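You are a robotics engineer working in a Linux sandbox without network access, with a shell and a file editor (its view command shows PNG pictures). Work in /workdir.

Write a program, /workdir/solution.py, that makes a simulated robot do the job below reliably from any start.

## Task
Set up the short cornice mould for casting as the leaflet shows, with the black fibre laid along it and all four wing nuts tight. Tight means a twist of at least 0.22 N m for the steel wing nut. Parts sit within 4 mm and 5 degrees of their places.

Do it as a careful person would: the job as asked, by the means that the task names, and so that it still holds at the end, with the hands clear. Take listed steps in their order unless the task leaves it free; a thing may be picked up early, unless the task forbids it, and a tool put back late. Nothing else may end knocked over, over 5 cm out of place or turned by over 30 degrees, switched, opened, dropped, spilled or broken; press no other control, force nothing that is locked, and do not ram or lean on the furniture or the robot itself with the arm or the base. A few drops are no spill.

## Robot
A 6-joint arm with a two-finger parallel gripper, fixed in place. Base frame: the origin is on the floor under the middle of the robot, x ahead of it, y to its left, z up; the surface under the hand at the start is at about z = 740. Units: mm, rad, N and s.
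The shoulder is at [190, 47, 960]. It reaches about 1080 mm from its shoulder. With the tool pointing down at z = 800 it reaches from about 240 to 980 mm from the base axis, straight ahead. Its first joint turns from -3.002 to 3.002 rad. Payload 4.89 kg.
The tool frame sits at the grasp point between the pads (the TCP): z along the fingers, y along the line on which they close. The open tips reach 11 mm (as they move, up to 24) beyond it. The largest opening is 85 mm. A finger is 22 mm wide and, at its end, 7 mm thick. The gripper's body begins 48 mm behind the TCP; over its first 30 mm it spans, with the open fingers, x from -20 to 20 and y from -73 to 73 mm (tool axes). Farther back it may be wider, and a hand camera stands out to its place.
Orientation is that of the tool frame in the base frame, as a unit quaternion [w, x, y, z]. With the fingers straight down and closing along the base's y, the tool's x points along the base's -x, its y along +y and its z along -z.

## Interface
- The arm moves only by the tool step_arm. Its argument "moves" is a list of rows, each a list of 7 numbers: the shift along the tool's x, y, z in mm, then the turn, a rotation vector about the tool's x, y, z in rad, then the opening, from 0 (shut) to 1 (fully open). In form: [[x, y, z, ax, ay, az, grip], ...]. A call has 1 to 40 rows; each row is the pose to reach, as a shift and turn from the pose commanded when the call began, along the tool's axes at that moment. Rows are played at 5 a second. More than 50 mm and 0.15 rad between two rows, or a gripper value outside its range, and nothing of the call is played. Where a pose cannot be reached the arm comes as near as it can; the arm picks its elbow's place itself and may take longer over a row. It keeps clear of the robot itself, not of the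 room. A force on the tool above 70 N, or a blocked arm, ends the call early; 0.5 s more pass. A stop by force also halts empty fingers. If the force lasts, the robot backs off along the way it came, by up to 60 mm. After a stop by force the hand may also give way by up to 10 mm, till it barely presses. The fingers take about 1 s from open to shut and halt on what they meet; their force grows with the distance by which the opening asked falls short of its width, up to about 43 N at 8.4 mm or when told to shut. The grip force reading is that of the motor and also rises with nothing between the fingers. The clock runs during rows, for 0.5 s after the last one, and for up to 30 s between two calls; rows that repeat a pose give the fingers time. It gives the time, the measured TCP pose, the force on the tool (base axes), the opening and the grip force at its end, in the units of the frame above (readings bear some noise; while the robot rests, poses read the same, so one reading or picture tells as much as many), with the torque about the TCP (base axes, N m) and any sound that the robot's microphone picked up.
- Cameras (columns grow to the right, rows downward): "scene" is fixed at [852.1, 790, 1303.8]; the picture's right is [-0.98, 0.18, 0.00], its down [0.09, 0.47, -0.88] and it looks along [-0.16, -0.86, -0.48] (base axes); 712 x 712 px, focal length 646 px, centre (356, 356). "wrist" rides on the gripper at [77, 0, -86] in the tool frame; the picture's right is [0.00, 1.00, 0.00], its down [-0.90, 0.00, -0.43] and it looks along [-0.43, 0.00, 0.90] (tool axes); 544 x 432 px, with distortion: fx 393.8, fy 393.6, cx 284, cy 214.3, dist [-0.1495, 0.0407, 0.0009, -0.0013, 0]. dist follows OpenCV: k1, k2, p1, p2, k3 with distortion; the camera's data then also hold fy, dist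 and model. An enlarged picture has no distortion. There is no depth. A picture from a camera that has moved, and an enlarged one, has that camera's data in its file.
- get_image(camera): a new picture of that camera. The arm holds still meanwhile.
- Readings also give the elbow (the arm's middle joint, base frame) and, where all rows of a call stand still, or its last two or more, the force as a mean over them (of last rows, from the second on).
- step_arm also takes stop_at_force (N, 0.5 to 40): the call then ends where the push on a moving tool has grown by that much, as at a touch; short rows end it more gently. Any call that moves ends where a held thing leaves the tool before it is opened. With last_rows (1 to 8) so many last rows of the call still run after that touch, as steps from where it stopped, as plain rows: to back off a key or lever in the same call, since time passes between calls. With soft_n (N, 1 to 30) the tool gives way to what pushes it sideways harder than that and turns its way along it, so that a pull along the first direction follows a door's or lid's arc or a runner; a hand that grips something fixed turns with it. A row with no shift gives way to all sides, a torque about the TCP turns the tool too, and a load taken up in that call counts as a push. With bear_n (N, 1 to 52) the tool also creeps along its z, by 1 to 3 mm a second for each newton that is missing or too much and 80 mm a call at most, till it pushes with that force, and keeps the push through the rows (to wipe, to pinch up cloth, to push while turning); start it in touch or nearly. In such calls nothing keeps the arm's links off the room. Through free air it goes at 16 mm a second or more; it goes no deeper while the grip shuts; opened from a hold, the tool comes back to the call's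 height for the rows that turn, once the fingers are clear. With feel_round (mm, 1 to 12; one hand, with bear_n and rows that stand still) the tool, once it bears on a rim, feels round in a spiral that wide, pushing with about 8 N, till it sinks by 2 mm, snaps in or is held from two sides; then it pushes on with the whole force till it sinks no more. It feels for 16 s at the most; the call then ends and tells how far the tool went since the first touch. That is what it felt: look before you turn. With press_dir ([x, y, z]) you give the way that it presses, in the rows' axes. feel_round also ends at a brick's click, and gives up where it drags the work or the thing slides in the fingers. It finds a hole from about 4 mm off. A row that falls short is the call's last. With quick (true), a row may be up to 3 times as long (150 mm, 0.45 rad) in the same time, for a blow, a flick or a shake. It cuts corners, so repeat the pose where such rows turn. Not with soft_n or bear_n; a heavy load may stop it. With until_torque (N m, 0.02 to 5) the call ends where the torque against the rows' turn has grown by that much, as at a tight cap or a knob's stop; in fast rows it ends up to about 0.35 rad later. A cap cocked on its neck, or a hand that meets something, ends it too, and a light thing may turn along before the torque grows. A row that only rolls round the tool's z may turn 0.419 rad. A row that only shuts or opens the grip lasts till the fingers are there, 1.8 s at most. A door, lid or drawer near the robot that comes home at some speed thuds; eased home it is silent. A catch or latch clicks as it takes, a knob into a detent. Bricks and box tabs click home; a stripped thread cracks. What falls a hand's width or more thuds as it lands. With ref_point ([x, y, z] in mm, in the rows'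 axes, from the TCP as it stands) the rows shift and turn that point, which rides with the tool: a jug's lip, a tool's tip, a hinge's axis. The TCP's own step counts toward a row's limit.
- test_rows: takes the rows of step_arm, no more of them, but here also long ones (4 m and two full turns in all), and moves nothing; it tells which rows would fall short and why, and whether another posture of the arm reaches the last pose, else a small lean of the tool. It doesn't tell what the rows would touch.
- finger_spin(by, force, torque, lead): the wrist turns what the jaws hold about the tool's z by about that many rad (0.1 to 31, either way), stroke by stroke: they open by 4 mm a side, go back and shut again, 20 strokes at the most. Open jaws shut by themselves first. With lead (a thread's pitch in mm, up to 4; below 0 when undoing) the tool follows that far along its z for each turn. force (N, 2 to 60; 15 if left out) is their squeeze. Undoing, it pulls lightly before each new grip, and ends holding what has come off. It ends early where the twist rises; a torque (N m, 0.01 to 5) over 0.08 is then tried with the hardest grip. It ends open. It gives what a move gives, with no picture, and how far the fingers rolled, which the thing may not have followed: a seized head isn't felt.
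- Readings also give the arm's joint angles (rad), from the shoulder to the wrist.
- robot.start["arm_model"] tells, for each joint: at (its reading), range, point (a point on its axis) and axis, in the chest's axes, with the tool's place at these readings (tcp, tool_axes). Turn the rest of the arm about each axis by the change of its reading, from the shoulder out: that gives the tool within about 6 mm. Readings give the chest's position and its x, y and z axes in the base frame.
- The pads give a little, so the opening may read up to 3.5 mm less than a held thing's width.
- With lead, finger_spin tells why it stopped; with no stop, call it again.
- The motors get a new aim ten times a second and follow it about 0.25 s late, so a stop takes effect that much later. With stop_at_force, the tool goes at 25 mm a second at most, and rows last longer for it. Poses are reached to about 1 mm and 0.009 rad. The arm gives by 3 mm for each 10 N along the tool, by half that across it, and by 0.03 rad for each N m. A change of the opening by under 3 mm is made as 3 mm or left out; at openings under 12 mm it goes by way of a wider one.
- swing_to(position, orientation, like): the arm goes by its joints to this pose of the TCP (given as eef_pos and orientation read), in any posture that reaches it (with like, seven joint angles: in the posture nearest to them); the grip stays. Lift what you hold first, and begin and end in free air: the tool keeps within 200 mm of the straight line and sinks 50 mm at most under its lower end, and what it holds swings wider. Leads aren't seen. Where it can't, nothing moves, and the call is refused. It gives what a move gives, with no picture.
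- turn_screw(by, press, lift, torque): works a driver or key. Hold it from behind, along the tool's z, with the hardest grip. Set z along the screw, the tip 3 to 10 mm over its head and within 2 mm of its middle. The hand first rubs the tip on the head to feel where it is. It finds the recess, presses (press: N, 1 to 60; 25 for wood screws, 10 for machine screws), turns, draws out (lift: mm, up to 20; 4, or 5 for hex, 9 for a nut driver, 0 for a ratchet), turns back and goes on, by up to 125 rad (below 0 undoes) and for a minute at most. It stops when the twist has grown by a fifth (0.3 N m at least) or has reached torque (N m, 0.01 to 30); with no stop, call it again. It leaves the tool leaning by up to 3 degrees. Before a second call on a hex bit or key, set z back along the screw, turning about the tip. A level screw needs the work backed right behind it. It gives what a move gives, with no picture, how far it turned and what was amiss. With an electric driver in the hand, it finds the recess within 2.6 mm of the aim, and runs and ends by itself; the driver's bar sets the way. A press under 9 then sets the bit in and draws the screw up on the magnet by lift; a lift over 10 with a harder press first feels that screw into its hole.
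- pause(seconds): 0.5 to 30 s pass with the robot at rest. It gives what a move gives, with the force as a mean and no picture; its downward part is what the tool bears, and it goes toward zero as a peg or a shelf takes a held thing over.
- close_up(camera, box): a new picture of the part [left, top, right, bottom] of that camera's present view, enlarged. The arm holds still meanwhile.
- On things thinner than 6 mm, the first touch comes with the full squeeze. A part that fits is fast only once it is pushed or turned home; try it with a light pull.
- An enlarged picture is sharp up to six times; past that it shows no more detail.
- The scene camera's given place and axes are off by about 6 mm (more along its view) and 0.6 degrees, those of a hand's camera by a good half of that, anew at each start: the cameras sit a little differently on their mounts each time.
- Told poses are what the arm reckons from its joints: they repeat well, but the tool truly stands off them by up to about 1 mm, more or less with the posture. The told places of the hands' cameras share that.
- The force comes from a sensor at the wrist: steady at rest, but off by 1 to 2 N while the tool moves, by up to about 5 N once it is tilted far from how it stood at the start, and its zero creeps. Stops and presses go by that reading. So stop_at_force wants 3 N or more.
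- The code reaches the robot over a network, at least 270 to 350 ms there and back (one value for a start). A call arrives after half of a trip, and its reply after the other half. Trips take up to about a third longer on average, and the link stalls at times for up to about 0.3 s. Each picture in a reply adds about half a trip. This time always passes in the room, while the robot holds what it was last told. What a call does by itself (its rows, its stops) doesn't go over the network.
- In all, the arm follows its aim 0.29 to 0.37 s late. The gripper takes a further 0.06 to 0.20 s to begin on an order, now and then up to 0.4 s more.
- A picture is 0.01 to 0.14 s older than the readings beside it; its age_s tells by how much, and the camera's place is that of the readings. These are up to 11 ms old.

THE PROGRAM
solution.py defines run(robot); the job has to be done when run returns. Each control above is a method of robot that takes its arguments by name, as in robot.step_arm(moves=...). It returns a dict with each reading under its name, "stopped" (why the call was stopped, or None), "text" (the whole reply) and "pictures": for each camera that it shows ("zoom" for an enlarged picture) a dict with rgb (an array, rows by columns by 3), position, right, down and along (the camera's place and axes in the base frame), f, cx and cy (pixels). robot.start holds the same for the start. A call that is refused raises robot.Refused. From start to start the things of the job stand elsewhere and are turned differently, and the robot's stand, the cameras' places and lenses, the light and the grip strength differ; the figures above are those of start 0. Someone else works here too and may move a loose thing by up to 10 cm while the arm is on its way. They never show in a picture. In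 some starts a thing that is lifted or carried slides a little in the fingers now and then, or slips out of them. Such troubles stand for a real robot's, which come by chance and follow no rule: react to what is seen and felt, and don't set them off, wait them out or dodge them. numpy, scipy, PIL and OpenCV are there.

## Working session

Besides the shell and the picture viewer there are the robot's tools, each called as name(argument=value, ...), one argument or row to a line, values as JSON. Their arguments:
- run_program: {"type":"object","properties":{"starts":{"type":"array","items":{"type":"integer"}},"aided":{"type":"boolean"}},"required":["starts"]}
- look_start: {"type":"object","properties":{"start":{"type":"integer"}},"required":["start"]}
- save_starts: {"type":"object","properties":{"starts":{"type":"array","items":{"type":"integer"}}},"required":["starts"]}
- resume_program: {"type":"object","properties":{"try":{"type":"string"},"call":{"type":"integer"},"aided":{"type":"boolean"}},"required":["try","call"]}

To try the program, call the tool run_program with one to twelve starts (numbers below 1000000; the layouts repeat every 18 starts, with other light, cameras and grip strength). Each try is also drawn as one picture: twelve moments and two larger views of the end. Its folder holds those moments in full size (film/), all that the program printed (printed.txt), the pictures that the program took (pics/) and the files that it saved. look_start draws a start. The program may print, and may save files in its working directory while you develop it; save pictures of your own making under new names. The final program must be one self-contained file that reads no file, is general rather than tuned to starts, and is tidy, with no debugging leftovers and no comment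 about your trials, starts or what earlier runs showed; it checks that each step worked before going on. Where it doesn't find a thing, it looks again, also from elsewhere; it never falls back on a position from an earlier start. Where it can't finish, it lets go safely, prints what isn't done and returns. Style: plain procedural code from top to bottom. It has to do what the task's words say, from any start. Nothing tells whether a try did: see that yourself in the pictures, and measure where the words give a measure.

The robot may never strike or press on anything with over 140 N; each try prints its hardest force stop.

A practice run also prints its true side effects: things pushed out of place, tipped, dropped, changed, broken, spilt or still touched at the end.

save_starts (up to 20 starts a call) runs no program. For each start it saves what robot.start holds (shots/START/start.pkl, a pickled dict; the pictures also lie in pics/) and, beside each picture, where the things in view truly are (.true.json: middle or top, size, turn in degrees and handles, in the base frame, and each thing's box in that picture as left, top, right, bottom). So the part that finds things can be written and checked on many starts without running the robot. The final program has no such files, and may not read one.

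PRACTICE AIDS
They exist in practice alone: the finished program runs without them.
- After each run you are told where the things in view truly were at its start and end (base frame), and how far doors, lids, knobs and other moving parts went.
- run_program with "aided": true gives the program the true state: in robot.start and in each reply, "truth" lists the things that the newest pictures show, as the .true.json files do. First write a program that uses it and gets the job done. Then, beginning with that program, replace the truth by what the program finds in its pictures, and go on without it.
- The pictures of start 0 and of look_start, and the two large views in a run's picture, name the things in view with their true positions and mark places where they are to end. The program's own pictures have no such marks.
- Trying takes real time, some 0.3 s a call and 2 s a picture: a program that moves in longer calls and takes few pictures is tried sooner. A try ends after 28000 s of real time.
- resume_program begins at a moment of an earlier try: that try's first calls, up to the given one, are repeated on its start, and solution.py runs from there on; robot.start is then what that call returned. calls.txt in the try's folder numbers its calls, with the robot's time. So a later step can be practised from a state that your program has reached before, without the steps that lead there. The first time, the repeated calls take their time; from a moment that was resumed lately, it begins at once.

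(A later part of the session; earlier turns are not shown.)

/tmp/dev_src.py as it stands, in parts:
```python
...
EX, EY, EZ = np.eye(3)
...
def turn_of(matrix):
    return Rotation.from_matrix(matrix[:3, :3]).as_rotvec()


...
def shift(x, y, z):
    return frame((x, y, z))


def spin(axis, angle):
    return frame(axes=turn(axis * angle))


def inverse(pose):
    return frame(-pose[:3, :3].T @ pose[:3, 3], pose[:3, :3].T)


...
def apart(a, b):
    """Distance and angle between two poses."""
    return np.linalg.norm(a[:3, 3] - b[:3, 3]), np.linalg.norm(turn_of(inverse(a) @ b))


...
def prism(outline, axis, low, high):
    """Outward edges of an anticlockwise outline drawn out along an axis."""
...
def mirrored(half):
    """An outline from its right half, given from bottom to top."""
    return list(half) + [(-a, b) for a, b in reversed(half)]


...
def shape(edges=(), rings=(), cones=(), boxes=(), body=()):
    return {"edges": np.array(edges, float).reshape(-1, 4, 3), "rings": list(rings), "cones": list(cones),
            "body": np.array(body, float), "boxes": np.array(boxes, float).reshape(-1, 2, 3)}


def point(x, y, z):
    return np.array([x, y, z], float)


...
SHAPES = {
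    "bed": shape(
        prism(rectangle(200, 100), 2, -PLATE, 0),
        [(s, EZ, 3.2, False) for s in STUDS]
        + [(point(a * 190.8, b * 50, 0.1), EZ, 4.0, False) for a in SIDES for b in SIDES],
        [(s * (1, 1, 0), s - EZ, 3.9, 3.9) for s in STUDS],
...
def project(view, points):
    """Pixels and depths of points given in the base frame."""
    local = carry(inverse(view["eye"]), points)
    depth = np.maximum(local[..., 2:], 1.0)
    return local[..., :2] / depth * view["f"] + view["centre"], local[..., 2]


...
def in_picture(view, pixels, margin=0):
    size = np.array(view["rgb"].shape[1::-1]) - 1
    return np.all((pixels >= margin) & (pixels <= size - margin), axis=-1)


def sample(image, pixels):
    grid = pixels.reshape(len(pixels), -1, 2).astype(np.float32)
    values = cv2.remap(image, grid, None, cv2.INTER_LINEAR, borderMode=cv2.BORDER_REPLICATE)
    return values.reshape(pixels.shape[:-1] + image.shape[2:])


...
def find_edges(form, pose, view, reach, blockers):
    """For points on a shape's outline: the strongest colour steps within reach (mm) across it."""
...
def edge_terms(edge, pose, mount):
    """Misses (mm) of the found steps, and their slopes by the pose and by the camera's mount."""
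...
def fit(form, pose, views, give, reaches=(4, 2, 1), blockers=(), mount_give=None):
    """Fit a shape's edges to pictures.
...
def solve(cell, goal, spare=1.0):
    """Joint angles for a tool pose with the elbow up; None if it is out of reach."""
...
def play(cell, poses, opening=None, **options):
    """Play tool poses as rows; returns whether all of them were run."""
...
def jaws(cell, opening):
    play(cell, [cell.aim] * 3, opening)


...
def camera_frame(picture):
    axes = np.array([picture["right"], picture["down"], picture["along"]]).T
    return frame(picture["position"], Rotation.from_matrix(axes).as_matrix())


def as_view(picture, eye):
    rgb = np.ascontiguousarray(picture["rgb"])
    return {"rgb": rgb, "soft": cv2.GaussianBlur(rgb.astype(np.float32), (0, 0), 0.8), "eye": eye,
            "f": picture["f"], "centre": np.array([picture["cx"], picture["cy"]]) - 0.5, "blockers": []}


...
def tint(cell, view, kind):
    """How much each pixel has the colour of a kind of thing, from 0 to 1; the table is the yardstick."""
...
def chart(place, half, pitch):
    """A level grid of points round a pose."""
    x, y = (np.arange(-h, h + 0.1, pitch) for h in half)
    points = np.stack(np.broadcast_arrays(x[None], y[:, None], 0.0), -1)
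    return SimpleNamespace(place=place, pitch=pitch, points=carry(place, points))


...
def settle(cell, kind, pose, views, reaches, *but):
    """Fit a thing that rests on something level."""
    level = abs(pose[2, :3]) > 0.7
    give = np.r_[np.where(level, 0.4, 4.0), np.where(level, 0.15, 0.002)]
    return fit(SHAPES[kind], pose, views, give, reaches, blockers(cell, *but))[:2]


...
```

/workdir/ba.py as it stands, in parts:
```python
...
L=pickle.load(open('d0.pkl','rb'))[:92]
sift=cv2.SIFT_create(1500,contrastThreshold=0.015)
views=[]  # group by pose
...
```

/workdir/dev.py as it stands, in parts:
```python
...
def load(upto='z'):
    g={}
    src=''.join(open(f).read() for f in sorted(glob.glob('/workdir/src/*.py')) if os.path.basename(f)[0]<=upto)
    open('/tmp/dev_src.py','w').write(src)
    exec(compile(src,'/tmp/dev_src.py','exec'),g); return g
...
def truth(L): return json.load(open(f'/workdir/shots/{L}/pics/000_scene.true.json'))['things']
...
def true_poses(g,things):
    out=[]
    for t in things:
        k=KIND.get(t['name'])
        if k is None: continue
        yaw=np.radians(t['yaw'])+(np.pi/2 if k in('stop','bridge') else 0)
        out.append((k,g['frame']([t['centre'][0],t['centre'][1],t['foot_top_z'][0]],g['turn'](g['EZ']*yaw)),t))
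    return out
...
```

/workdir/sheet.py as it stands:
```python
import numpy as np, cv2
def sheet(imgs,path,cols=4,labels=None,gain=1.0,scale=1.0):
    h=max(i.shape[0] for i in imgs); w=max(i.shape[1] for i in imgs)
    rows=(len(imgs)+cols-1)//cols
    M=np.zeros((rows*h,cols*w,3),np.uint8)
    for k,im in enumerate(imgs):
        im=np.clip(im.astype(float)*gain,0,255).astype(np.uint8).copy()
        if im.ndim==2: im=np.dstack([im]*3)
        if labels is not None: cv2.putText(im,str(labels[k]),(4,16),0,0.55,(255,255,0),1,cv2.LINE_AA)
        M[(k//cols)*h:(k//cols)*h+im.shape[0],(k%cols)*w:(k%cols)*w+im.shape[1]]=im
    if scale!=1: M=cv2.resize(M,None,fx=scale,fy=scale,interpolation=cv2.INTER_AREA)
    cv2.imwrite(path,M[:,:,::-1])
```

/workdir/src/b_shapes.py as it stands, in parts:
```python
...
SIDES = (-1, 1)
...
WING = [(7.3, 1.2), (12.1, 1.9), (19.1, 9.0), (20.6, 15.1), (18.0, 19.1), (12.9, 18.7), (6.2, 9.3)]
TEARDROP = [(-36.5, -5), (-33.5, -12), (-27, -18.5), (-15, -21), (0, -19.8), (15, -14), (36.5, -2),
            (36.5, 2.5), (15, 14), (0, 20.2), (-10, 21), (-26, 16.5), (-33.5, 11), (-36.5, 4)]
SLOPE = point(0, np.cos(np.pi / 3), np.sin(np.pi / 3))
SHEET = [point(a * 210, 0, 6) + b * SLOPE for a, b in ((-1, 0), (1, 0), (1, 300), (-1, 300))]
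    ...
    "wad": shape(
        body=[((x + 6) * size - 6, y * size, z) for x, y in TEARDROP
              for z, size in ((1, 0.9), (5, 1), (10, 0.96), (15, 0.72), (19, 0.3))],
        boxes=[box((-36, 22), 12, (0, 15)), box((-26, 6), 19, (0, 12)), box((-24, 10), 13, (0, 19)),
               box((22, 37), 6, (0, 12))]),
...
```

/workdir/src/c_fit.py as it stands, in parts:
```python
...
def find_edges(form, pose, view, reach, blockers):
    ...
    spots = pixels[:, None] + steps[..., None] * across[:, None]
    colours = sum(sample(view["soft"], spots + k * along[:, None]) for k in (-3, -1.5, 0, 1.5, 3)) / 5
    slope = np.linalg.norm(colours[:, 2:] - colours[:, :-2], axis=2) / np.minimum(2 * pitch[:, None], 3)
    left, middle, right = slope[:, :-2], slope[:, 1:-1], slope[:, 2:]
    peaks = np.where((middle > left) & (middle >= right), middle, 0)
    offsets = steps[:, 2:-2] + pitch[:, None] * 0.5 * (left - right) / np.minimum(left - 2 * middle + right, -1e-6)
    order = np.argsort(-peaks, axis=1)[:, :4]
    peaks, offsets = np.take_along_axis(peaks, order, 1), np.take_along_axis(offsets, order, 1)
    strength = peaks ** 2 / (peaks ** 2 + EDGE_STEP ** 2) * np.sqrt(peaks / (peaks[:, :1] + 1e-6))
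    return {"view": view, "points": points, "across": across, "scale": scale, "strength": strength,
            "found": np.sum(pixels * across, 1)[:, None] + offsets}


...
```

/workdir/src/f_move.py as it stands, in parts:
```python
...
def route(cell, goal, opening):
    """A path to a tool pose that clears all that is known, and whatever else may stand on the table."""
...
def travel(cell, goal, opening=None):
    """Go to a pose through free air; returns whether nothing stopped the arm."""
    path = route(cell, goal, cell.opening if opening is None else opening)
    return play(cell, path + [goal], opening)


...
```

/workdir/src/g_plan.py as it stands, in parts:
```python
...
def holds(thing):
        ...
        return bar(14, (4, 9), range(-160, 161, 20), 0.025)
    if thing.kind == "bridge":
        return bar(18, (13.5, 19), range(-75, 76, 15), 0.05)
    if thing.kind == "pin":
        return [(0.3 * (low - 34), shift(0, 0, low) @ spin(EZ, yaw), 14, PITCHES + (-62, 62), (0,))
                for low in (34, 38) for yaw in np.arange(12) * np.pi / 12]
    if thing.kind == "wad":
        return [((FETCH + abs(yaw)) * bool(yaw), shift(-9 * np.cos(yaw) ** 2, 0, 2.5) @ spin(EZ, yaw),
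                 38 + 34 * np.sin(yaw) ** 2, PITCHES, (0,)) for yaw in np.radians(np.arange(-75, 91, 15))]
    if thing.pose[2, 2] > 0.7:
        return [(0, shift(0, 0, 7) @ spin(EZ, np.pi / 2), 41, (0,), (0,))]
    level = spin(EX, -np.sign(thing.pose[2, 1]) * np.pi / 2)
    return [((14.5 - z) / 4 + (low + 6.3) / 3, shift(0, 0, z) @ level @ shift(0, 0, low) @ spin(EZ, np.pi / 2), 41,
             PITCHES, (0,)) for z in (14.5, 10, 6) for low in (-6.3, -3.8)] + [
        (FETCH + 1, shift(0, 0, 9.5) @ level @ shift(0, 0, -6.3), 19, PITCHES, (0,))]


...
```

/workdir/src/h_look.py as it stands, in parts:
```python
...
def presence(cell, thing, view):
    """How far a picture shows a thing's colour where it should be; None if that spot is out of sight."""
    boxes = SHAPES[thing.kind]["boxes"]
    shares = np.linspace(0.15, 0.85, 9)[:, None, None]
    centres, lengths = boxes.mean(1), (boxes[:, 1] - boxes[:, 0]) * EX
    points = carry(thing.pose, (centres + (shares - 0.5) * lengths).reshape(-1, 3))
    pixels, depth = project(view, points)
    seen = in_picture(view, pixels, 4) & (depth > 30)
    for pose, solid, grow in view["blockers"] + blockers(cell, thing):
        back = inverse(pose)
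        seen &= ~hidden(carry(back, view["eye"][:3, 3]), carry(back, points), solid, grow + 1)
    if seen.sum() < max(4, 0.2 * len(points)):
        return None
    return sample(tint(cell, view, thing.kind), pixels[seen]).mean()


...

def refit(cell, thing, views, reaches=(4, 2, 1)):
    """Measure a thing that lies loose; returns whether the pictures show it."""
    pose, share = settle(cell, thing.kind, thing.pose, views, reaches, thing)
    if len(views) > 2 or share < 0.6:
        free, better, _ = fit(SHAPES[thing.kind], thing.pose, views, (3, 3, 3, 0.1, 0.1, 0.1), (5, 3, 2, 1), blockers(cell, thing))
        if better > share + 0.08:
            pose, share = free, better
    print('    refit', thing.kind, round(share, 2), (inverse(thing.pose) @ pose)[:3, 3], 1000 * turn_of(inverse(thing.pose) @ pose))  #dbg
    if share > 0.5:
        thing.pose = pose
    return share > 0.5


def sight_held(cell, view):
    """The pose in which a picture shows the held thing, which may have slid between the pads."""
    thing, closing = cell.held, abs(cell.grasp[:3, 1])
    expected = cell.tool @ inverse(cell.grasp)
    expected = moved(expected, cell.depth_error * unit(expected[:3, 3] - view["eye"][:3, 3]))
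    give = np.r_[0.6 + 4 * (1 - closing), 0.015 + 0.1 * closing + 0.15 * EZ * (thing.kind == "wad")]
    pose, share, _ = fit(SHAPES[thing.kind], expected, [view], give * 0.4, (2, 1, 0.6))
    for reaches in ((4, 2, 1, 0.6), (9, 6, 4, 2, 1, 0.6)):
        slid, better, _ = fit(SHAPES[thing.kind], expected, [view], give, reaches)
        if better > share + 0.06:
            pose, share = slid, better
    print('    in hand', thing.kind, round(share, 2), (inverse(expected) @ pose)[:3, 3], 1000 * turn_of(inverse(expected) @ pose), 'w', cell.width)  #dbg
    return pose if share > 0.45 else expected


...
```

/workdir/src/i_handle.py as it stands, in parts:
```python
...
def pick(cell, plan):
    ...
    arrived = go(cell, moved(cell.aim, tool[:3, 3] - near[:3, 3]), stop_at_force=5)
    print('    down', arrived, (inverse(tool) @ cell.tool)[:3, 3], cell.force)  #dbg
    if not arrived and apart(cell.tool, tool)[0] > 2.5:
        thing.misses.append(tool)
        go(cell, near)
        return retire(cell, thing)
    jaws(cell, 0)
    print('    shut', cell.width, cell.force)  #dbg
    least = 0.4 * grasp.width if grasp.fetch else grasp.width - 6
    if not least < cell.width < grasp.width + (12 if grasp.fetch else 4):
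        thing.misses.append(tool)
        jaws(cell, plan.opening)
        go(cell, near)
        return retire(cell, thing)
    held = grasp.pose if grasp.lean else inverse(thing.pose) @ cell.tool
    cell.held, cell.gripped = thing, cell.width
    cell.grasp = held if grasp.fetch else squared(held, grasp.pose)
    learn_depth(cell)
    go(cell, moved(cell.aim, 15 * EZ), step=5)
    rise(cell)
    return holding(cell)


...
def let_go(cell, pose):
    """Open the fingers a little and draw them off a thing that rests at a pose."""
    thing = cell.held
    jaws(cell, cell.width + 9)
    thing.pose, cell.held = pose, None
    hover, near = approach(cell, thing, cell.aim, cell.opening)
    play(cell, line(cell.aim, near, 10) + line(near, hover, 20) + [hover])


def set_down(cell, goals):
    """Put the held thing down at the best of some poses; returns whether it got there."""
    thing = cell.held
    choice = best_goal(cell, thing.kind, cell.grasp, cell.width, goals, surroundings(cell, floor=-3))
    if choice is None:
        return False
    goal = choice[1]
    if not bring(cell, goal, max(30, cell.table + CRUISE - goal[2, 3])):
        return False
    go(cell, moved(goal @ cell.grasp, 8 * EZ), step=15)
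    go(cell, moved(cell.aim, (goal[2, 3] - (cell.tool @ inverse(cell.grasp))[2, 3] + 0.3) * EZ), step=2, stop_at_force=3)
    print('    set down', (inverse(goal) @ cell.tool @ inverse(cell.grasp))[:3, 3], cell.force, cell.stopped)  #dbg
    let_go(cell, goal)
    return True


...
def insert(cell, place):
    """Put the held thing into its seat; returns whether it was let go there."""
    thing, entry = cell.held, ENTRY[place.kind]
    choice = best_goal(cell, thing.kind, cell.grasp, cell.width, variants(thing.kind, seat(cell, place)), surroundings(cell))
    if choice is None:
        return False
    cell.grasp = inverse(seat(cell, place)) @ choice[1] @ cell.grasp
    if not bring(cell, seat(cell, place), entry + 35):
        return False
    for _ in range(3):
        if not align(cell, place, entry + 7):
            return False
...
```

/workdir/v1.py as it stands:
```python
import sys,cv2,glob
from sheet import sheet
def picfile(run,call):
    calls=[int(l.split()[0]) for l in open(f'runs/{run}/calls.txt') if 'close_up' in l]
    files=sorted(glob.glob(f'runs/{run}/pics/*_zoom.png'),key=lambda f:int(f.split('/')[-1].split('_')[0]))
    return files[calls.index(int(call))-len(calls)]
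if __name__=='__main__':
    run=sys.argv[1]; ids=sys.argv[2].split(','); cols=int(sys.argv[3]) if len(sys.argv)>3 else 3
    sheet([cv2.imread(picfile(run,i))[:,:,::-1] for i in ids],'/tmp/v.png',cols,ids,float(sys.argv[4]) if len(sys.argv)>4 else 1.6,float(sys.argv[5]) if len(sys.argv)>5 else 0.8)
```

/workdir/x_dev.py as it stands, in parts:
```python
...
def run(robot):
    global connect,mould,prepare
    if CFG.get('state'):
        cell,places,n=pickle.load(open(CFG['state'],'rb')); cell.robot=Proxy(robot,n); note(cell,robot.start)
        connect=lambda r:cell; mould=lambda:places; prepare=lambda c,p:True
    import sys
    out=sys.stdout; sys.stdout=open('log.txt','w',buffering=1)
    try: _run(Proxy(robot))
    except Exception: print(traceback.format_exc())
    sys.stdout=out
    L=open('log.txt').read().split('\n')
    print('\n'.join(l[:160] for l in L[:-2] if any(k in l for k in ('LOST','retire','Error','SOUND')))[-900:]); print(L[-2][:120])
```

```bash
cd /workdir; cat > ed.py <<'E'
def sub(f,a,b,n=1):
    f='/workdir/src/'+f if not f.startswith('/') else f
    s=open(f).read(); assert s.count(a)==n,(f,a,s.count(a)); open(f,'w').write(s.replace(a,b))
def func(f,name,text):
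    "replace a top-level function"
    import re
    f='/workdir/src/'+f; s=open(f).read(); i=s.index(f'def {name}(')
    m=re.search(r'\n\n\n(?=\S)|\n\n(?=#)',s[i:]); j=i+m.start() if m else len(s.rstrip('\n'))
    open(f,'w').write(s[:i]+text.strip('\n')+s[j:])
E
python3 - <<'E'
from ed import *
sub('b_shapes.py','''TEARDROP = [(-36.5, -5), (-33.5, -12), (-27, -18.5), (-15, -21), (0, -19.8), (15, -14), (36.5, -2),
            (36.5, 2.5), (15, 14), (0, 20.2), (-10, 21), (-26, 16.5), (-33.5, 11), (-36.5, 4)]
''','''# A wad's oval cross-sections: x, slant, y, half width, z, half height.
OVALS = [(-36.7, -1.1, -0.5, 7.5, 5.1, 2.8), (-32.4, -0.9, -1.8, 15.0, 5.4, 7.6), (-21.7, 3.5, -0.1, 20.1, 3.4, 20.1),
         (-7.5, 4.7, 0.1, 22.2, 4.3, 17.7), (6.2, 3.3, -0.6, 19.2, 3.3, 19.4), (26.6, 4.1, -1.9, 7.3, 10.4, 8.3),
         (36.5, 0.9, -0.2, 3.9, 5.5, 2.1)]
TEARDROP = [(x + side * slant, y + side * width) for side in SIDES for x, slant, y, width, _, _ in OVALS[::-side]]
''')
sub('b_shapes.py','''        body=[((x + 6) * size - 6, y * size, z) for x, y in TEARDROP
              for z, size in ((1, 0.9), (5, 1), (10, 0.96), (15, 0.72), (19, 0.3))],
''','''        body=[(x + slant * np.cos(a), y + width * np.cos(a), np.clip(z + height * np.sin(a), 0.5, 19.5))
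              for x, slant, y, width, z, height in OVALS for a in np.arange(12) * np.pi / 6],
''')
sub('g_plan.py',"38 + 34 * np.sin(yaw) ** 2","40 + 32 * np.sin(yaw) ** 2")
sub('i_handle.py',"least = 0.4 * grasp.width if grasp.fetch else grasp.width - 6","least = 0.4 * grasp.width if grasp.fetch or thing.kind == \"wad\" else grasp.width - 6")
sub('i_handle.py',"cell.held, cell.gripped = thing, cell.width","cell.held, cell.gripped = thing, max(cell.width, grasp.width * (not grasp.fetch))")
sub('i_handle.py',"jaws(cell, cell.width + 9)","jaws(cell, cell.gripped + 9)")
sub('i_handle.py',"cell.grasp, cell.width, goal","cell.grasp, cell.gripped, goal",2)
sub('i_handle.py',"cell.grasp, cell.width, variants","cell.grasp, cell.gripped, variants")
sub('h_look.py',"    return sample(tint(cell, view, thing.kind), pixels[seen]).mean()","    blur = int(4 * view[\"f\"] / depth.mean()) + 1\n    return sample(cv2.dilate(tint(cell, view, thing.kind), np.ones((blur, blur))), pixels[seen]).mean()")
sub('h_look.py',"def refit(cell, thing, views, reaches=(4, 2, 1)):","def refit(cell, thing, views, reaches=(6, 3, 2, 1)):")
sub('h_look.py',"    return pose if share > 0.45 else expected","    if apart(pose, expected)[0] > 2.6 or apart(pose, expected)[1] > 0.05: print('    SLID', thing.kind, cell.robot.n, round(share, 2), (pose - expected)[:3, 3], 1000 * turn_of(inverse(expected) @ pose))  #dbg\n    return pose if share > 0.45 else expected")
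sub('f_move.py','''    path = route(cell, goal, cell.opening if opening is None else opening)
    return play(cell, path + [goal], opening)''','''    if solve(cell, goal, 0) is None:
        return False
    path = route(cell, goal, cell.opening if opening is None else opening)
    return play(cell, path + [goal], opening)''')
sub('/workdir/x_dev.py',"('LOST','retire','Error','SOUND')","('LOST','SLID','retire','Error','SOUND','look again')")
E
echo '{"skip":["nut"]}' > cfg.json; ./mk.sh z x_dev.py
```

```text
(no output)
```

run_program(
  starts=[2,3],
)

```text
start 2: the program ran to its end; ended at 688 s after 403 calls; force stops 4, the hardest at 74 N; side effects: none; picture: runs/028_start2/film.png
truly, at the start (base frame, mm): green side rule middle [570.0, -85.0, 767.0], turned 49.0 degrees; red end stop middle [854.0, 186.0, 764.0], turned -44.0 degrees; pine lath middle [522.0, -382.0, 750.0], turned -42.0 degrees; blue bridge middle [925.0, -245.0, 755.0], turned 149.0 degrees; green side rule middle [632.0, -138.0, 767.0], turned -133.0 degrees; red end stop middle [814.0, 35.0, 764.0], turned 6.0 degrees; pine lath middle [479.0, -414.0, 750.0], turned -48.0 degrees; blue bridge middle [1079.0, -60.0, 755.0], turned 120.0 degrees; fibre wad middle [890.0, 125.0, 749.0], turned 18.0 degrees; fibre wad middle [1025.0, 91.0, 749.0], turned -157.0 degrees; fibre wad middle [973.0, 4.0, 749.0], turned -8.0 degrees; brass pin middle [299.0, -340.0, 763.0], turned -143.0 degrees; brass pin middle [696.0, -574.0, 763.0], turned 178.0 degrees; brass pin middle [455.0, -447.0, 763.0], turned 19.0 degrees; brass pin middle [474.0, -612.0, 763.0], turned -85.0 degrees; steel wing nut middle [396.0, -428.0, 748.0], turned 169.0 degrees
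truly, at the end (base frame, mm): green side rule middle [683.0, -187.0, 785.0], turned 45.0 degrees; red end stop middle [625.0, -350.0, 782.0], turned -135.0 degrees; pine lath middle [522.0, -382.0, 750.0], turned -42.0 degrees; blue bridge middle [925.0, -245.0, 755.0], turned 149.0 degrees; green side rule middle [789.0, -293.0, 785.0], turned -135.0 degrees; red end stop middle [848.0, -131.0, 782.0], turned 45.0 degrees; pine lath middle [479.0, -414.0, 750.0], turned -48.0 degrees; blue bridge middle [1079.0, -60.0, 755.0], turned 120.0 degrees; fibre wad middle [795.0, -186.0, 818.0], turned -136.0 degrees; fibre wad middle [808.0, -169.0, 838.0], turned -132.0 degrees; fibre wad middle [806.0, -186.0, 799.0], turned -132.0 degrees; brass pin middle [299.0, -340.0, 763.0], turned -143.0 degrees; brass pin middle [696.0, -574.0, 763.0], turned 178.0 degrees; brass pin middle [455.0, -447.0, 763.0], turned 19.0 degrees; brass pin middle [474.0, -612.0, 763.0], turned -85.0 degrees; steel wing nut middle [396.0, -428.0, 748.0], turned 169.0 degrees
14.7]
    SLID wad 149 0.93 [ 0.9 -0.1  0.1] [  -2.6 -331.   -14.6]
    SLID wad 177 0.66 [-3.  -0.9 -0.5] [ 10.1 -49.   24.8]
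    SLID wad 181 0.86 [-4.  -3.6  2.2] [-2.1 75.4 61.1]
    SLID wad 183 0.79 [-3.9 -2.5  3.6] [  4.7 126.7 -11.9]
  look again wad
    SLID wad 266 0.68 [2.7 1.8 1.9] [-10.8 186.3 -37.3]
    SLID wad 266 0.66 [2.7 1.9 1.7] [ -9.8 181.9 -37. ]
    SLID wad 271 0.73 [1.4 0.6 2.1] [  7.2 172.  -27.4]
  look again wad
    SLID wad 358 0.71 [ 6.8  1.7 -6.2] [ -2.1  85.5 -53.4]
    SLID wad 358 0.72 [ 4.1  0.7 -3.6] [  4.  165.5 -55.5]
    SLID wad 361 0.74 [ 3.1  1.  -2.6] [ -3.6 204.7 -38.8]
    SLID wad 365 0.76 [1.2 1.1 0.3] [ -0.9 -63.8 -12.9]
    SLID wad 367 0.85 [-0.7  0.3  6.2] [-5.6 61.2 24.8]
    SLID wad 373 0.73 [0.4 0.2 0.9] [-0.2 51.4  8.7]
    SLID wad 387 0.77 [-3.4 -0.5 -2. ] [ -4.1  23.9 -25.4]
    SLID wad 393 0.73 [1.5 1.2 0.1] [ -2.5  80.  -47.9]
Not done: far left wing nut, far right wing nut, near left wing nut, near right wing nut, left fibre wad, middle fibre w

start 3: the program ran to its end; ended at 585 s after 329 calls; force stops 0; side effects: none; picture: runs/028_start3/film.png
truly, at the start (base frame, mm): green side rule middle [511.0, 241.0, 767.0], turned 90.0 degrees; red end stop middle [574.0, 463.0, 764.0], turned -101.0 degrees; pine lath middle [685.0, -45.0, 750.0], turned 0.0 degrees; blue bridge middle [824.0, 455.0, 755.0], turned -81.0 degrees; green side rule middle [569.0, 213.0, 767.0], turned -90.0 degrees; red end stop middle [562.0, 536.0, 764.0], turned 73.0 degrees; pine lath middle [779.0, -98.0, 750.0], turned 5.0 degrees; blue bridge middle [763.0, 502.0, 755.0], turned -90.0 degrees; fibre wad middle [605.0, 685.0, 749.0], turned -141.0 degrees; fibre wad middle [811.0, 606.0, 749.0], turned 53.0 degrees; fibre wad middle [712.0, 617.0, 749.0], turned 62.0 degrees; brass pin middle [556.0, -128.0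, 763.0], turned 0.0 degrees; brass pin middle [708.0, -235.0, 763.0], turned 179.0 degrees; brass pin middle [900.0, 185.0, 763.0], turned 81.0 degrees; brass pin middle [668.0, -314.0, 763.0], turned -130.0 degrees; steel wing nut middle [619.0, -201.0, 748.0], turned -121.0 degrees
truly, at the end (base frame, mm): green side rule middle [665.0, 200.0, 785.0], turned -90.0 degrees; red end stop middle [574.0, 463.0, 764.0], turned -101.0 degrees; pine lath middle [685.0, -45.0, 750.0], turned 0.0 degrees; blue bridge middle [824.0, 455.0, 755.0], turned -81.0 degrees; green side rule middle [815.0, 199.0, 785.0], turned -90.0 degrees; red end stop middle [530.0, 317.0, 764.0], turned -180.0 degrees; pine lath middle [779.0, -98.0, 750.0], turned 5.0 degrees; blue bridge middle [763.0, 502.0, 755.0], turned -90.0 degrees; fibre wad middle [605.0, 685.0, 749.0], turned -141.0 degrees; fibre wad middle [811.0, 606.0, 749.0], turned 53.0 degrees; fibre wad middle [712.0, 617.0, 749.0], turned 62.0 degrees; brass pin middle [556.0, -128.0, 763.0], turned 0.0 degrees; brass pin middle [708.0, -235.0, 763.0], turned 179.0 degrees; brass pin middle [900.0, 185.0, 763.0], turned 81.0 degrees; brass pin middle [668.0, -314.0, 763.0], turned -130.0 degrees; steel wing nut middle [619.0, -201.0, 748.0], turned -121.0 degrees
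    SLID stop 107 0.71 [-5.6 -0.2  8.3] [-5.2 49.5 -4.2]
    SLID stop 159 0.7 [-5.8 -0.3  8.1] [-3.3 64.3 -5.8]
    SLID stop 208 0.8 [-4.8 -0.1  8.1] [  0.1  10.8 -14.4]
    SLID stop 257 0.77 [-5.8  0.1  9.7] [-9.4 49.6 -1.1]
Not done: far left wing nut, far right wing nut, near left wing nut, near right wing nut, left end stop, right end stop,
```

```bash
cd /workdir; sed -n '/== left_fibre/,$p' runs/028_start2/log.txt | cut -c1-200 | head -42; sed -n '/== left_end/,$p' runs/028_start3/log.txt | cut -c1-200 | head -32
```

```text
== left_fibre_wad call 137 t=252 cpu=21
  pick wad cost 1.1 at [-341.    -4.1  -17.3] open 60.0 lean 0.0 G [-9.   0.  25.1] [ 0.  0. -1.]
      [pic 139 ]    presence []
      [pic 140 ]    refit wad 0.94 [-0.8 -0.2  0.4] [-0.  -0.4 -6.2]
    down True [-0.2  0.1  0.1] [0.4 0.3 0.4]
    shut 30.8 [-0.1 -0.   1.6]
      [pic 146 ]    in hand wad 0.84 [  9.4  -0.2 -11. ] [  -2.8 -225.    -9.3] w 30.8
    SLID wad 146 0.84 [  9.3  -1.6 -11. ] [  -2.8 -225.    -9.3]
    in hand wad 0.98 [ 2.8 -0.  -2.6] [  -4.2 -312.8  -14.7] w 30.8
    SLID wad 146 0.98 [ 2.8 -0.4 -2.6] [  -4.2 -312.8  -14.7]
    depth error 18.179660477732085
      [pic 149 ]    in hand wad 0.93 [ 0.9 -0.   0.1] [  -2.6 -331.   -14.6] w 30.8
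    SLID wad 149 0.93 [ 0.9 -0.1  0.1] [  -2.6 -331.   -14.6]
      [pic 151 ]    in hand wad 0.96 [ 0.1  0.  -0.5] [  0.4 -18.9   1.3] w 30.8
      [pic 153 ]    in hand wad 0.89 [-0.1  0.   1. ] [  0.4 -27.3  -1.2] w 30.8
      [pic 155 ]    in hand wad 0.89 [-0.  -0.   0.7] [  0.5 -24.9  -1.4] w 30.8
    aligned [0.1 0.3 7.1] [2.1 3.6 2.9]
    lower -1.5 [ 2.  -0.1 -1.2] [0.8 0.5 0.4] [-0.1  0.2  0. ] True
      [pic 162 ]      [pic 164 ]    inspect left fibre wad 0.98 [ 3.6 -0.2  2. ] [ 0.2 -2.   1.5]
  pick wad cost 1.2 at [-368.5 -148.5  -17.8] open 60.0 lean 0.0 G [-9.   0.  25.1] [ 0.  0. -1.]
      [pic 166 ]    presence []
      [pic 167 ]    refit wad 0.77 [-1.1 -0.5  0.2] [-0.   0.2  9.5]
    down True [ 0.2 -0.2 -0.5] [0.  0.4 0. ]
    shut 30.8 [0.4 0.2 1.2]
      [pic 174 ]    in hand wad 0.7 [-1.2  0.  -0.3] [ -0.9 -24.6 -35.5] w 30.8
    in hand wad 0.68 [-1.1 -0.   0.1] [ -0.7 -13.7 -34.8] w 30.8
    depth error 1.4358368235281773
      [pic 177 ]    in hand wad 0.66 [-3.1  0.  -0.5] [ 10.1 -49.   24.8] w 30.8
    SLID wad 177 0.66 [-3.  -0.9 -0.5] [ 10.1 -49.   24.8]
      [pic 179 ]    in hand wad 0.65 [ 0.  -0.1  0.1] [ -0.1  -3.  -10.8] w 30.8
      [pic 181 ]    in hand wad 0.86 [ 5.3 -0.2  2.2] [-2.1 75.4 61.1] w 31.2
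    SLID wad 181 0.86 [-4.  -3.6  2.2] [-2.1 75.4 61.1]
      [pic 183 ]    in hand wad 0.79 [ 4.5 -1.   3.6] [  4.7 126.7 -11.9] w 30.8
    SLID wad 183 0.79 [-3.9 -2.5  3.6] [  4.7 126.7 -11.9]
    aligned [-0.2  1.9 14.7] [9.  1.3 0.2]
  look again wad
      [pic 192 ]      [pic 194 ]      [pic 196 ]  found wad 0.23 0.0 [-134.3  -10.2  -18. ] up [0. 0. 1.]
      [pic 198 ]      [pic 200 ]      [pic 202 ]      [pic 204 ]      [pic 206 ]      [pic 208 ]      [pic 210 ]      [pic 212 ]      [pic 214 ]      [pic 216 ]  found wad 0.31 0.52 [ 416. -291.  -18.
      [pic 218 ]      [pic 220 ]      [pic 222 ]      [pic 224 ]      [pic 226 ]      [pic 228 ]      [pic 230 ]      [pic 232 ]      [pic 234 ]      [pic 236 ]  found wad 0.23 0.24 [ 429.3 -289.7  -1
      [pic 238 ]      [pic 240 ]      [pic 242 ]      [pic 244 ]      [pic 246 ]      [pic 248 ]      [pic 250 ]      [pic 252 ]      [pic 254 ]      [pic 256 ]  found wad 0.16 0.22 [ 429.3 -289.5  -1
  pick wad cost 1.7 at [-96.4  -0.2  34. ] open 60.0 lean 0.0 G [-9.   0.  25.1] [ 0.  0. -1.]
      [pic 258 ]    presence []
== left_end_stop call 85 t=157 cpu=20
  pick stop cost 1.6 at [-336.4 -177.8  -18.1] open 32 lean 0.0 G [ 0.   0.  53.5] [ 0.  0. -1.]
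      [pic 87 ]    presence []
      [pic 88 ]    refit stop 0.96 [-0.3  0.4 -0.2] [-0.  -0.3 -3.8]
    down True [0.1 0.3 0.2] [ 0.3 -0.1  0.8]
    shut 12.0 [0.1 0.1 1. ]
      [pic 94 ]    in hand stop 0.99 [ 0.4 -0.2 -0. ] [ 2.6 -6.4  1. ] w 12.0
      [pic 96 ]    in hand stop 1.0 [ 0.  -0.1  0.1] [-0.4  0.2 -2.4] w 12.0
      [pic 98 ]    in hand stop 0.98 [-0.1 -0.  -0. ] [-1.5  0.8  1.3] w 12.0
    under rule 0.87 [ 0.  -0.4  0. ]
    under rule 1.0 [-0.  -0.2  0. ]
    aligned [ 0.1  0.4 48.5] [2.7 0.1 2.2]
    lower 6.0 [ 0.1  0.3 40.8] [0.5 0.2 1. ] [-0.   0.1  0. ] True
    STOPPED 102 stopped in row 3: it sank and bears again, or is held from two sides; the commanded pose is now the measured one
    felt [-1.8 -0.7 30.1] [ 1.4 -0.3  4.7] stopped in row 3: it sank and bears again, or is held from two sides; the commanded pose is now the measured one
    lower 6 [ 3.9 -0.5 21.6] [ 0.  -0.2 -0.1] [ 0. -0. -0.] True
      [pic 107 ]    in hand stop 0.71 [-5.6 -0.3  8.3] [-5.2 49.5 -4.2] w 12.0
    SLID stop 107 0.71 [-5.6 -0.2  8.3] [-5.2 49.5 -4.2]
    under rule 0.98 [ 0.  -0.6  0. ]
    under rule 1.0 [ 0.1  0.1 -0. ]
      [pic 109 ]    in hand stop 0.74 [ 0.  -0.3 -2.3] [-2.6 14.9 -3.9] w 12.0
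    under rule 0.79 [ 0.1 -0.   0. ]
    under rule 1.0 [ 0.  0. -0.]
    aligned [ 0.1  0.3 49.2] [-2.9  4.6 -2.8]
    lower 12.0 [-0.   0.2 48.8] [-3.7  0.5  0.3] [0.  0.1 0. ] True
    STOPPED 114 stopped in row 3: it sank and bears again, or is held from two sides; the commanded pose is now the measured one
    felt [-0.5 -1.5 26.2] [-2.4  0.1  3.4] stopped in row 3: it sank and bears again, or is held from two sides; the commanded pose is now the measured one
    lower 12 [-2.3 -0.8 22.9] [-0.2  0.1  0.6] [-0.  -0.1  0. ] True
      [pic 119 ]    in hand stop 0.65 [ 0.8 -0.1 -1.1] [  1.6 -25.4   2.5] w 12.0
    under rule 0.71 [0.  0.1 0. ]
    under rule 1.0 [-0.  -0.1  0. ]
      [pic 121 ]    in hand stop 0.64 [ 0.1 -0.   0.1] [ 0.8 -6.1 -0.2] w 12.0
```

```bash
cd /workdir; python3 - <<'E'
import cv2
from v1 import picfile
from sheet import sheet
L=[('028_start3',98),('028_start3',107),('028_start3',109),('028_start2',140),('028_start2',146),('028_start2',155),('028_start2',174),('028_start2',183),('028_start2',164)]
sheet([cv2.imread(picfile(r,i))[:,:,::-1] for r,i in L],'/tmp/v.png',3,[i for r,i in L],1.6,0.85)
E
```

```text
(no output)
```

View /tmp/v.png

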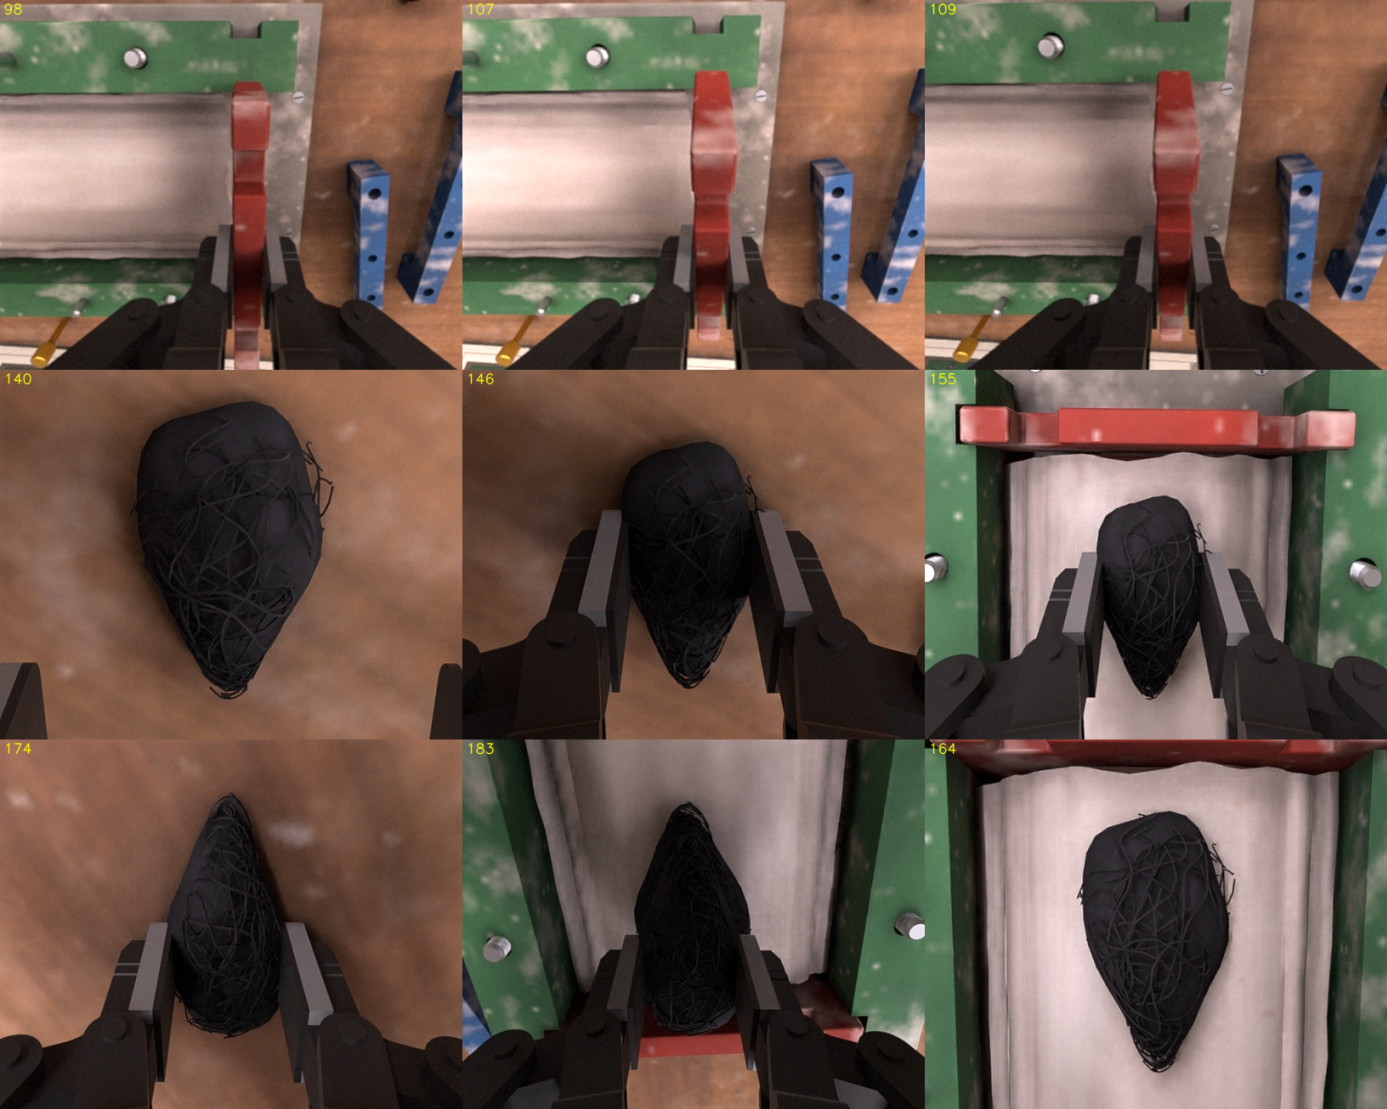

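```bash
cd /workdir; sed -n '/== left_end/,/== left_fibre/p' runs/028_start2/log.txt | cut -c1-150; grep -h -E 'found rule|refit rule|inspect.*rule' runs/028_start3/log.txt | cut -c1-200
cat > t13.py <<'E'
from dev import *
from v1 import picfile
g=load('k'); globals().update({k:v for k,v in g.items() if not k.startswith('__')})
np.set_printoptions(suppress=True, precision=2, linewidth=250)
def state(run,tag):
    return pickle.load(open(sorted(glob.glob(f'runs/{run}/state_*{tag}*.pkl'))[-1],'rb'))
def getview(run,call,cell):
    f=picfile(run,call); j=json.load(open(f.replace('.png','.json'))); j['rgb']=cv2.imread(f)[:,:,::-1]
    v=as_view(j,camera_frame(j)@cell.correction); v['tool']=camera_frame(j)@inverse(cell.mount); return v
if __name__=='__main__':
    ims=[]
    for run,calls,tag in (('028_start2',(155,),'left_fibre'),('026_start2',(556,558,580,582),'left_fibre')):
        cell,places,n=state(run,tag)
        for c in calls:
            v=getview(run,c,cell)
            for sx in (-1,1):
              for sy in (-1,1):
                gr=chart(cell.bed.pose@shift(sx*158,sy*68,42),(14,14),0.1); u,d=project(v,gr.points)
                if not in_picture(v,u).all(): continue
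                im=np.clip(sample(v['rgb'],u)*1.7,0,255).astype(np.uint8)
                for y in (60,65,67,):
                    r=int(140+(sy*y-sy*68)*10); im[r,::6]=(0,255,255)
                for x in (151,165):
                    r=int(140+(sx*x-sx*158)*10); im[::6,r]=(0,255,255)
                ims.append(im)
    sheet(ims,'/tmp/v.png',4)
E
python3 t13.py
```

```text
== left_end_stop call 85 t=151 cpu=20
  pick stop cost 1.6 at [-250.3 -138.9  -17.8] open 32 lean 0.0 G [ 0.   0.  53.5] [ 0.  0. -1.]
      [pic 87 ]    presence []
      [pic 88 ]    refit stop 0.91 [ 0.4 -0.7 -0.3] [ 0.2 -0.8 -0. ]
    down True [ 0.4 -0.   0.4] [0.  0.3 0.3]
    shut 12.0 [-0.   0.1  0.4]
      [pic 95 ]    in hand stop 0.92 [ 0.6 -0.1  0.6] [ 2.8 -6.  -0.7] w 12.0
      [pic 97 ]    in hand stop 0.96 [-0.   0.  -0.1] [ 0.9  2.6 -0.9] w 12.0
      [pic 99 ]    in hand stop 0.94 [0. 0. 0.] [ 0.9  1.  -0.2] w 12.0
    under rule 1.0 [ 0.   0.1 -0. ]
    under rule 1.0 [-0.3 -0.4  0. ]
    aligned [-0.3 -0.4 49.2] [2.3 3.6 3.3]
    lower 6.0 [ 0.5 -0.3 41.2] [-0.1  0.  -0.6] [0. 0. 0.] True
    STOPPED 104 stopped in row 3: it sank and bears again, or is held from two sides; the commanded pose is now the measured one
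    felt [2.4 0.1 3.5] [-0.6  0.1  4.4] stopped in row 3: it sank and bears again, or is held from two sides; the commanded pose is now the measured o
      [pic 108 ]      [pic 110 ]    inspect left end stop 0.99 [ 2.5  0.1 -0.3] [-0.1 -0.  -0. ]
== right_end_stop call 110 t=202 cpu=21
  pick stop cost 1.6 at [-385.9 -217.9  -17.8] open 32 lean 0.0 G [ 0.   0.  53.5] [ 0.  0. -1.]
      [pic 112 ]    presence []
      [pic 113 ]    refit stop 0.97 [ 0.6  0.3 -0.2] [ 0.2 -0.6 -6. ]
    down True [-0.  -0.3  0.7] [-0.1  0.   0.6]
    shut 12.0 [-0.  -0.1  0.5]
      [pic 122 ]    in hand stop 0.9 [ 0.5 -0.   0.3] [-0.1 -0.5 -1.5] w 12.0
      [pic 124 ]    in hand stop 0.97 [-0.3  0.1 -0. ] [-0.7 -1.5  1.3] w 12.0
      [pic 126 ]    in hand stop 0.95 [ 0.2  0.  -0.2] [-0.4 -2.8 -0.2] w 12.0
    under rule 0.97 [-0.1  0.6 -0. ]
    under rule 1.0 [ 0.1  0.3 -0. ]
    aligned [ 0.2 -0.8 49.1] [-0.3 -5.7  4.3]
    lower 6.0 [ 0.7 -0.2 40.5] [ 0.   0.2 -0.4] [ 0. -0. -0.] True
    STOPPED 131 stopped in row 3: it sank and bears again, or is held from two sides; the commanded pose is now the measured one
    felt [-0.7  1.3  6. ] [0.1 0.4 3.5] stopped in row 3: it sank and bears again, or is held from two sides; the commanded pose is now the measured o
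      [pic 135 ]      [pic 137 ]    inspect right end stop 0.98 [-0.5  2.1 -0.3] [-0.1 -0.   0.1]
== left_fibre_wad call 137 t=252 cpu=21
  found rule 0.83 0.81 [ -41.2 -229.2  -18.2] up [-0.  0.  1.]
  found rule 0.78 0.93 [ -13.1 -170.9  -17.7] up [0. 0. 1.]
    refit rule 0.97 [ 0.2  0.3 -0.1] [-0.1  0.7  1.4]
      [pic 65 ]      [pic 67 ]    inspect far side rule 0.91 [-0.4 -0.2  0.5] [-0.1  0.   0. ]
    refit rule 0.94 [1.1 0.3 0. ] [0.1 0.1 0.5]
      [pic 83 ]      [pic 85 ]    inspect near side rule 0.85 [-0.8  0.7  0.1] [-0.4 -0.  -0. ]
```

View /tmp/v.png

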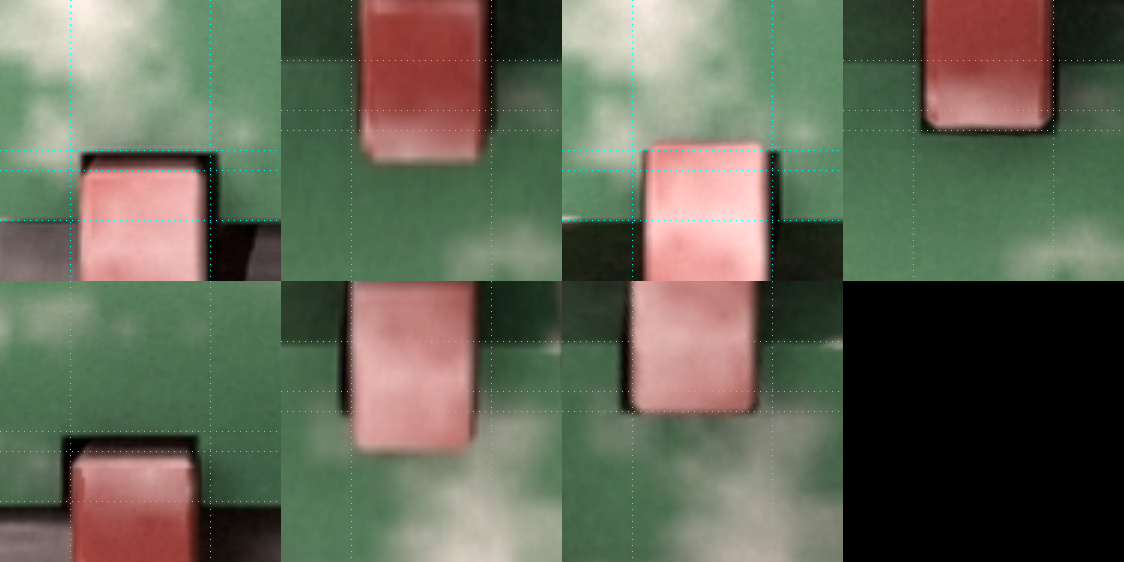

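```bash
cd /workdir; cat > t14.py <<'E'
from t13 import *
from scipy.optimize import minimize
def stop(p):
    L,t,a,b,nz,h=p
    return shape(prism([(y,x) for x,y in reversed(mirrored([(L,0),(L,h),(b,h),(b,nz),(a,nz),(a,h)]))],1,-t,t),boxes=SHAPES['stop']['boxes'])
def rule(p):
    L,t,a,b,d,h,hx,hr,px,pr=p
    return shape(prism(mirrored([(L,-t),(L,t),(b,t),(b,d),(a,d),(a,t)]),2,0,h),[(point(s*hx,0,h),EZ,hr,True) for s in SIDES]+[(point(s*px,0,54),EZ,2.1,False) for s in SIDES],
      [(point(s*px,0,h),point(s*px,0,53),pr,pr) for s in SIDES],SHAPES['rule']['boxes'])
def bridge(p):
    L,t,f,u,h,a,ar,b,br=p
    return shape(prism([(y,x) for x,y in reversed(mirrored([(f,u),(f,0),(L,0),(L,h)]))],1,-t,t),[(point(s*x,0,h),EZ,r,True) for s in SIDES for x,r in((a,ar),(b,br))],boxes=SHAPES['bridge']['boxes'])
V=d0(g); cell=SimpleNamespace(things=[])
TP=true_poses(g,truth(0))
import collections; print(collections.Counter(v['tag'] for v in V))
for kind,mk,p0,names,rng in (('stop',stop,[65,6,33,49,36,48],'L t a b nz h',range(92,104)),('rule',rule,[180,15,150.3,163.8,8,42,108.3,4.6,50,3],'L t a b d h hx hr px pr',range(64,92)),('bridge',bridge,[87,9,59,16,30,75,4.1,20,3.5],'L t f u h a ar b br',range(104,116))):
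    vs=[V[i] for i in rng]; best=[]
    for k,pose,t in TP:
        if k==kind:
            for fl in (0,np.pi):
                P,sh=settle(cell,kind,pose@spin(EZ,fl),vs,(4,2,1)); n=sum(in_picture(v,project(v,P[:3,3])[0]) for v in vs); best.append((sh*n**.5,P))
    P=max(best,key=lambda b:b[0])[1]
    poses=[fit(mk(p0),P,[v],(1,1,.5,.005,.005,.005),(2,1,.6))[0] for v in vs]
    def merit(p):
        f=mk(p); tot=0
        for v,Q in zip(vs,poses):
            e=find_edges(f,Q,v,1.5,[])
            if e:
                m,_=edge_terms(e,Q,np.eye(4)); tot+=(e['strength']*np.exp(-.5*(m/.25)**2)).max(1).sum()
        return tot
    for i,n in enumerate(names.split()):
        ds=np.arange(-1.2,1.21,.1); ms=[]
        for d in ds:
            p=list(p0); p[i]+=d; ms.append(merit(p))
        ms=np.array(ms); w=np.maximum(ms-(ms.max()+ms.min())/2,0)
        print(kind,n,p0[i],'->',round(p0[i]+ds[ms.argmax()],2),round(p0[i]+(ds*w).sum()/w.sum(),2),'contrast',round(ms.max()-ms.min()))
E
python3 t14.py
```

```text
Counter({'bed': 64, 'rule': 28, 'stop': 12, 'bridge': 12, 'nut': 12, 'wad': 9, 'pin': 9, 'fing': 6, 'fing1_85.0': 1, 'fing0.75_64.4': 1, 'fing0.5_42.3': 1, 'fing0.25_21.3': 1, 'fing0.1_8.4': 1, 'fing0_0.0': 1})
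stop L 65 -> 64.9 64.84 contrast 85
stop t 6 -> 5.8 5.81 contrast 583
stop a 33 -> 32.9 32.9 contrast 110
stop b 49 -> 49.6 49.36 contrast 59
stop nz 36 -> 35.2 35.33 contrast 51
stop h 48 -> 48.1 48.15 contrast 81
rule L 180 -> 180.0 179.99 contrast 186
rule t 15 -> 15.0 14.99 contrast 1891
rule a 150.3 -> 150.3 150.3 contrast 153
rule b 163.8 -> 164.0 164.03 contrast 133
rule d 8 -> 8.1 8.05 contrast 177
rule h 42 -> 42.0 41.99 contrast 846
rule hx 108.3 -> 108.3 108.27 contrast 135
rule hr 4.6 -> 4.6 4.39 contrast 215
rule px 50 -> 49.9 50.01 contrast 129
rule pr 3 -> 3.0 3.0 contrast 36
bridge L 87 -> 87.2 87.2 contrast 120
bridge t 9 -> 9.1 9.14 contrast 526
bridge f 59 -> 60.0 59.98 contrast 51
bridge u 16 -> 15.7 15.68 contrast 58
bridge h 30 -> 30.1 30.1 contrast 212
bridge a 75 -> 74.8 74.74 contrast 95
bridge ar 4.1 -> 3.7 3.77 contrast 170
bridge b 20 -> 20.1 20.07 contrast 73
bridge br 3.5 -> 3.1 3.08 contrast 246
```

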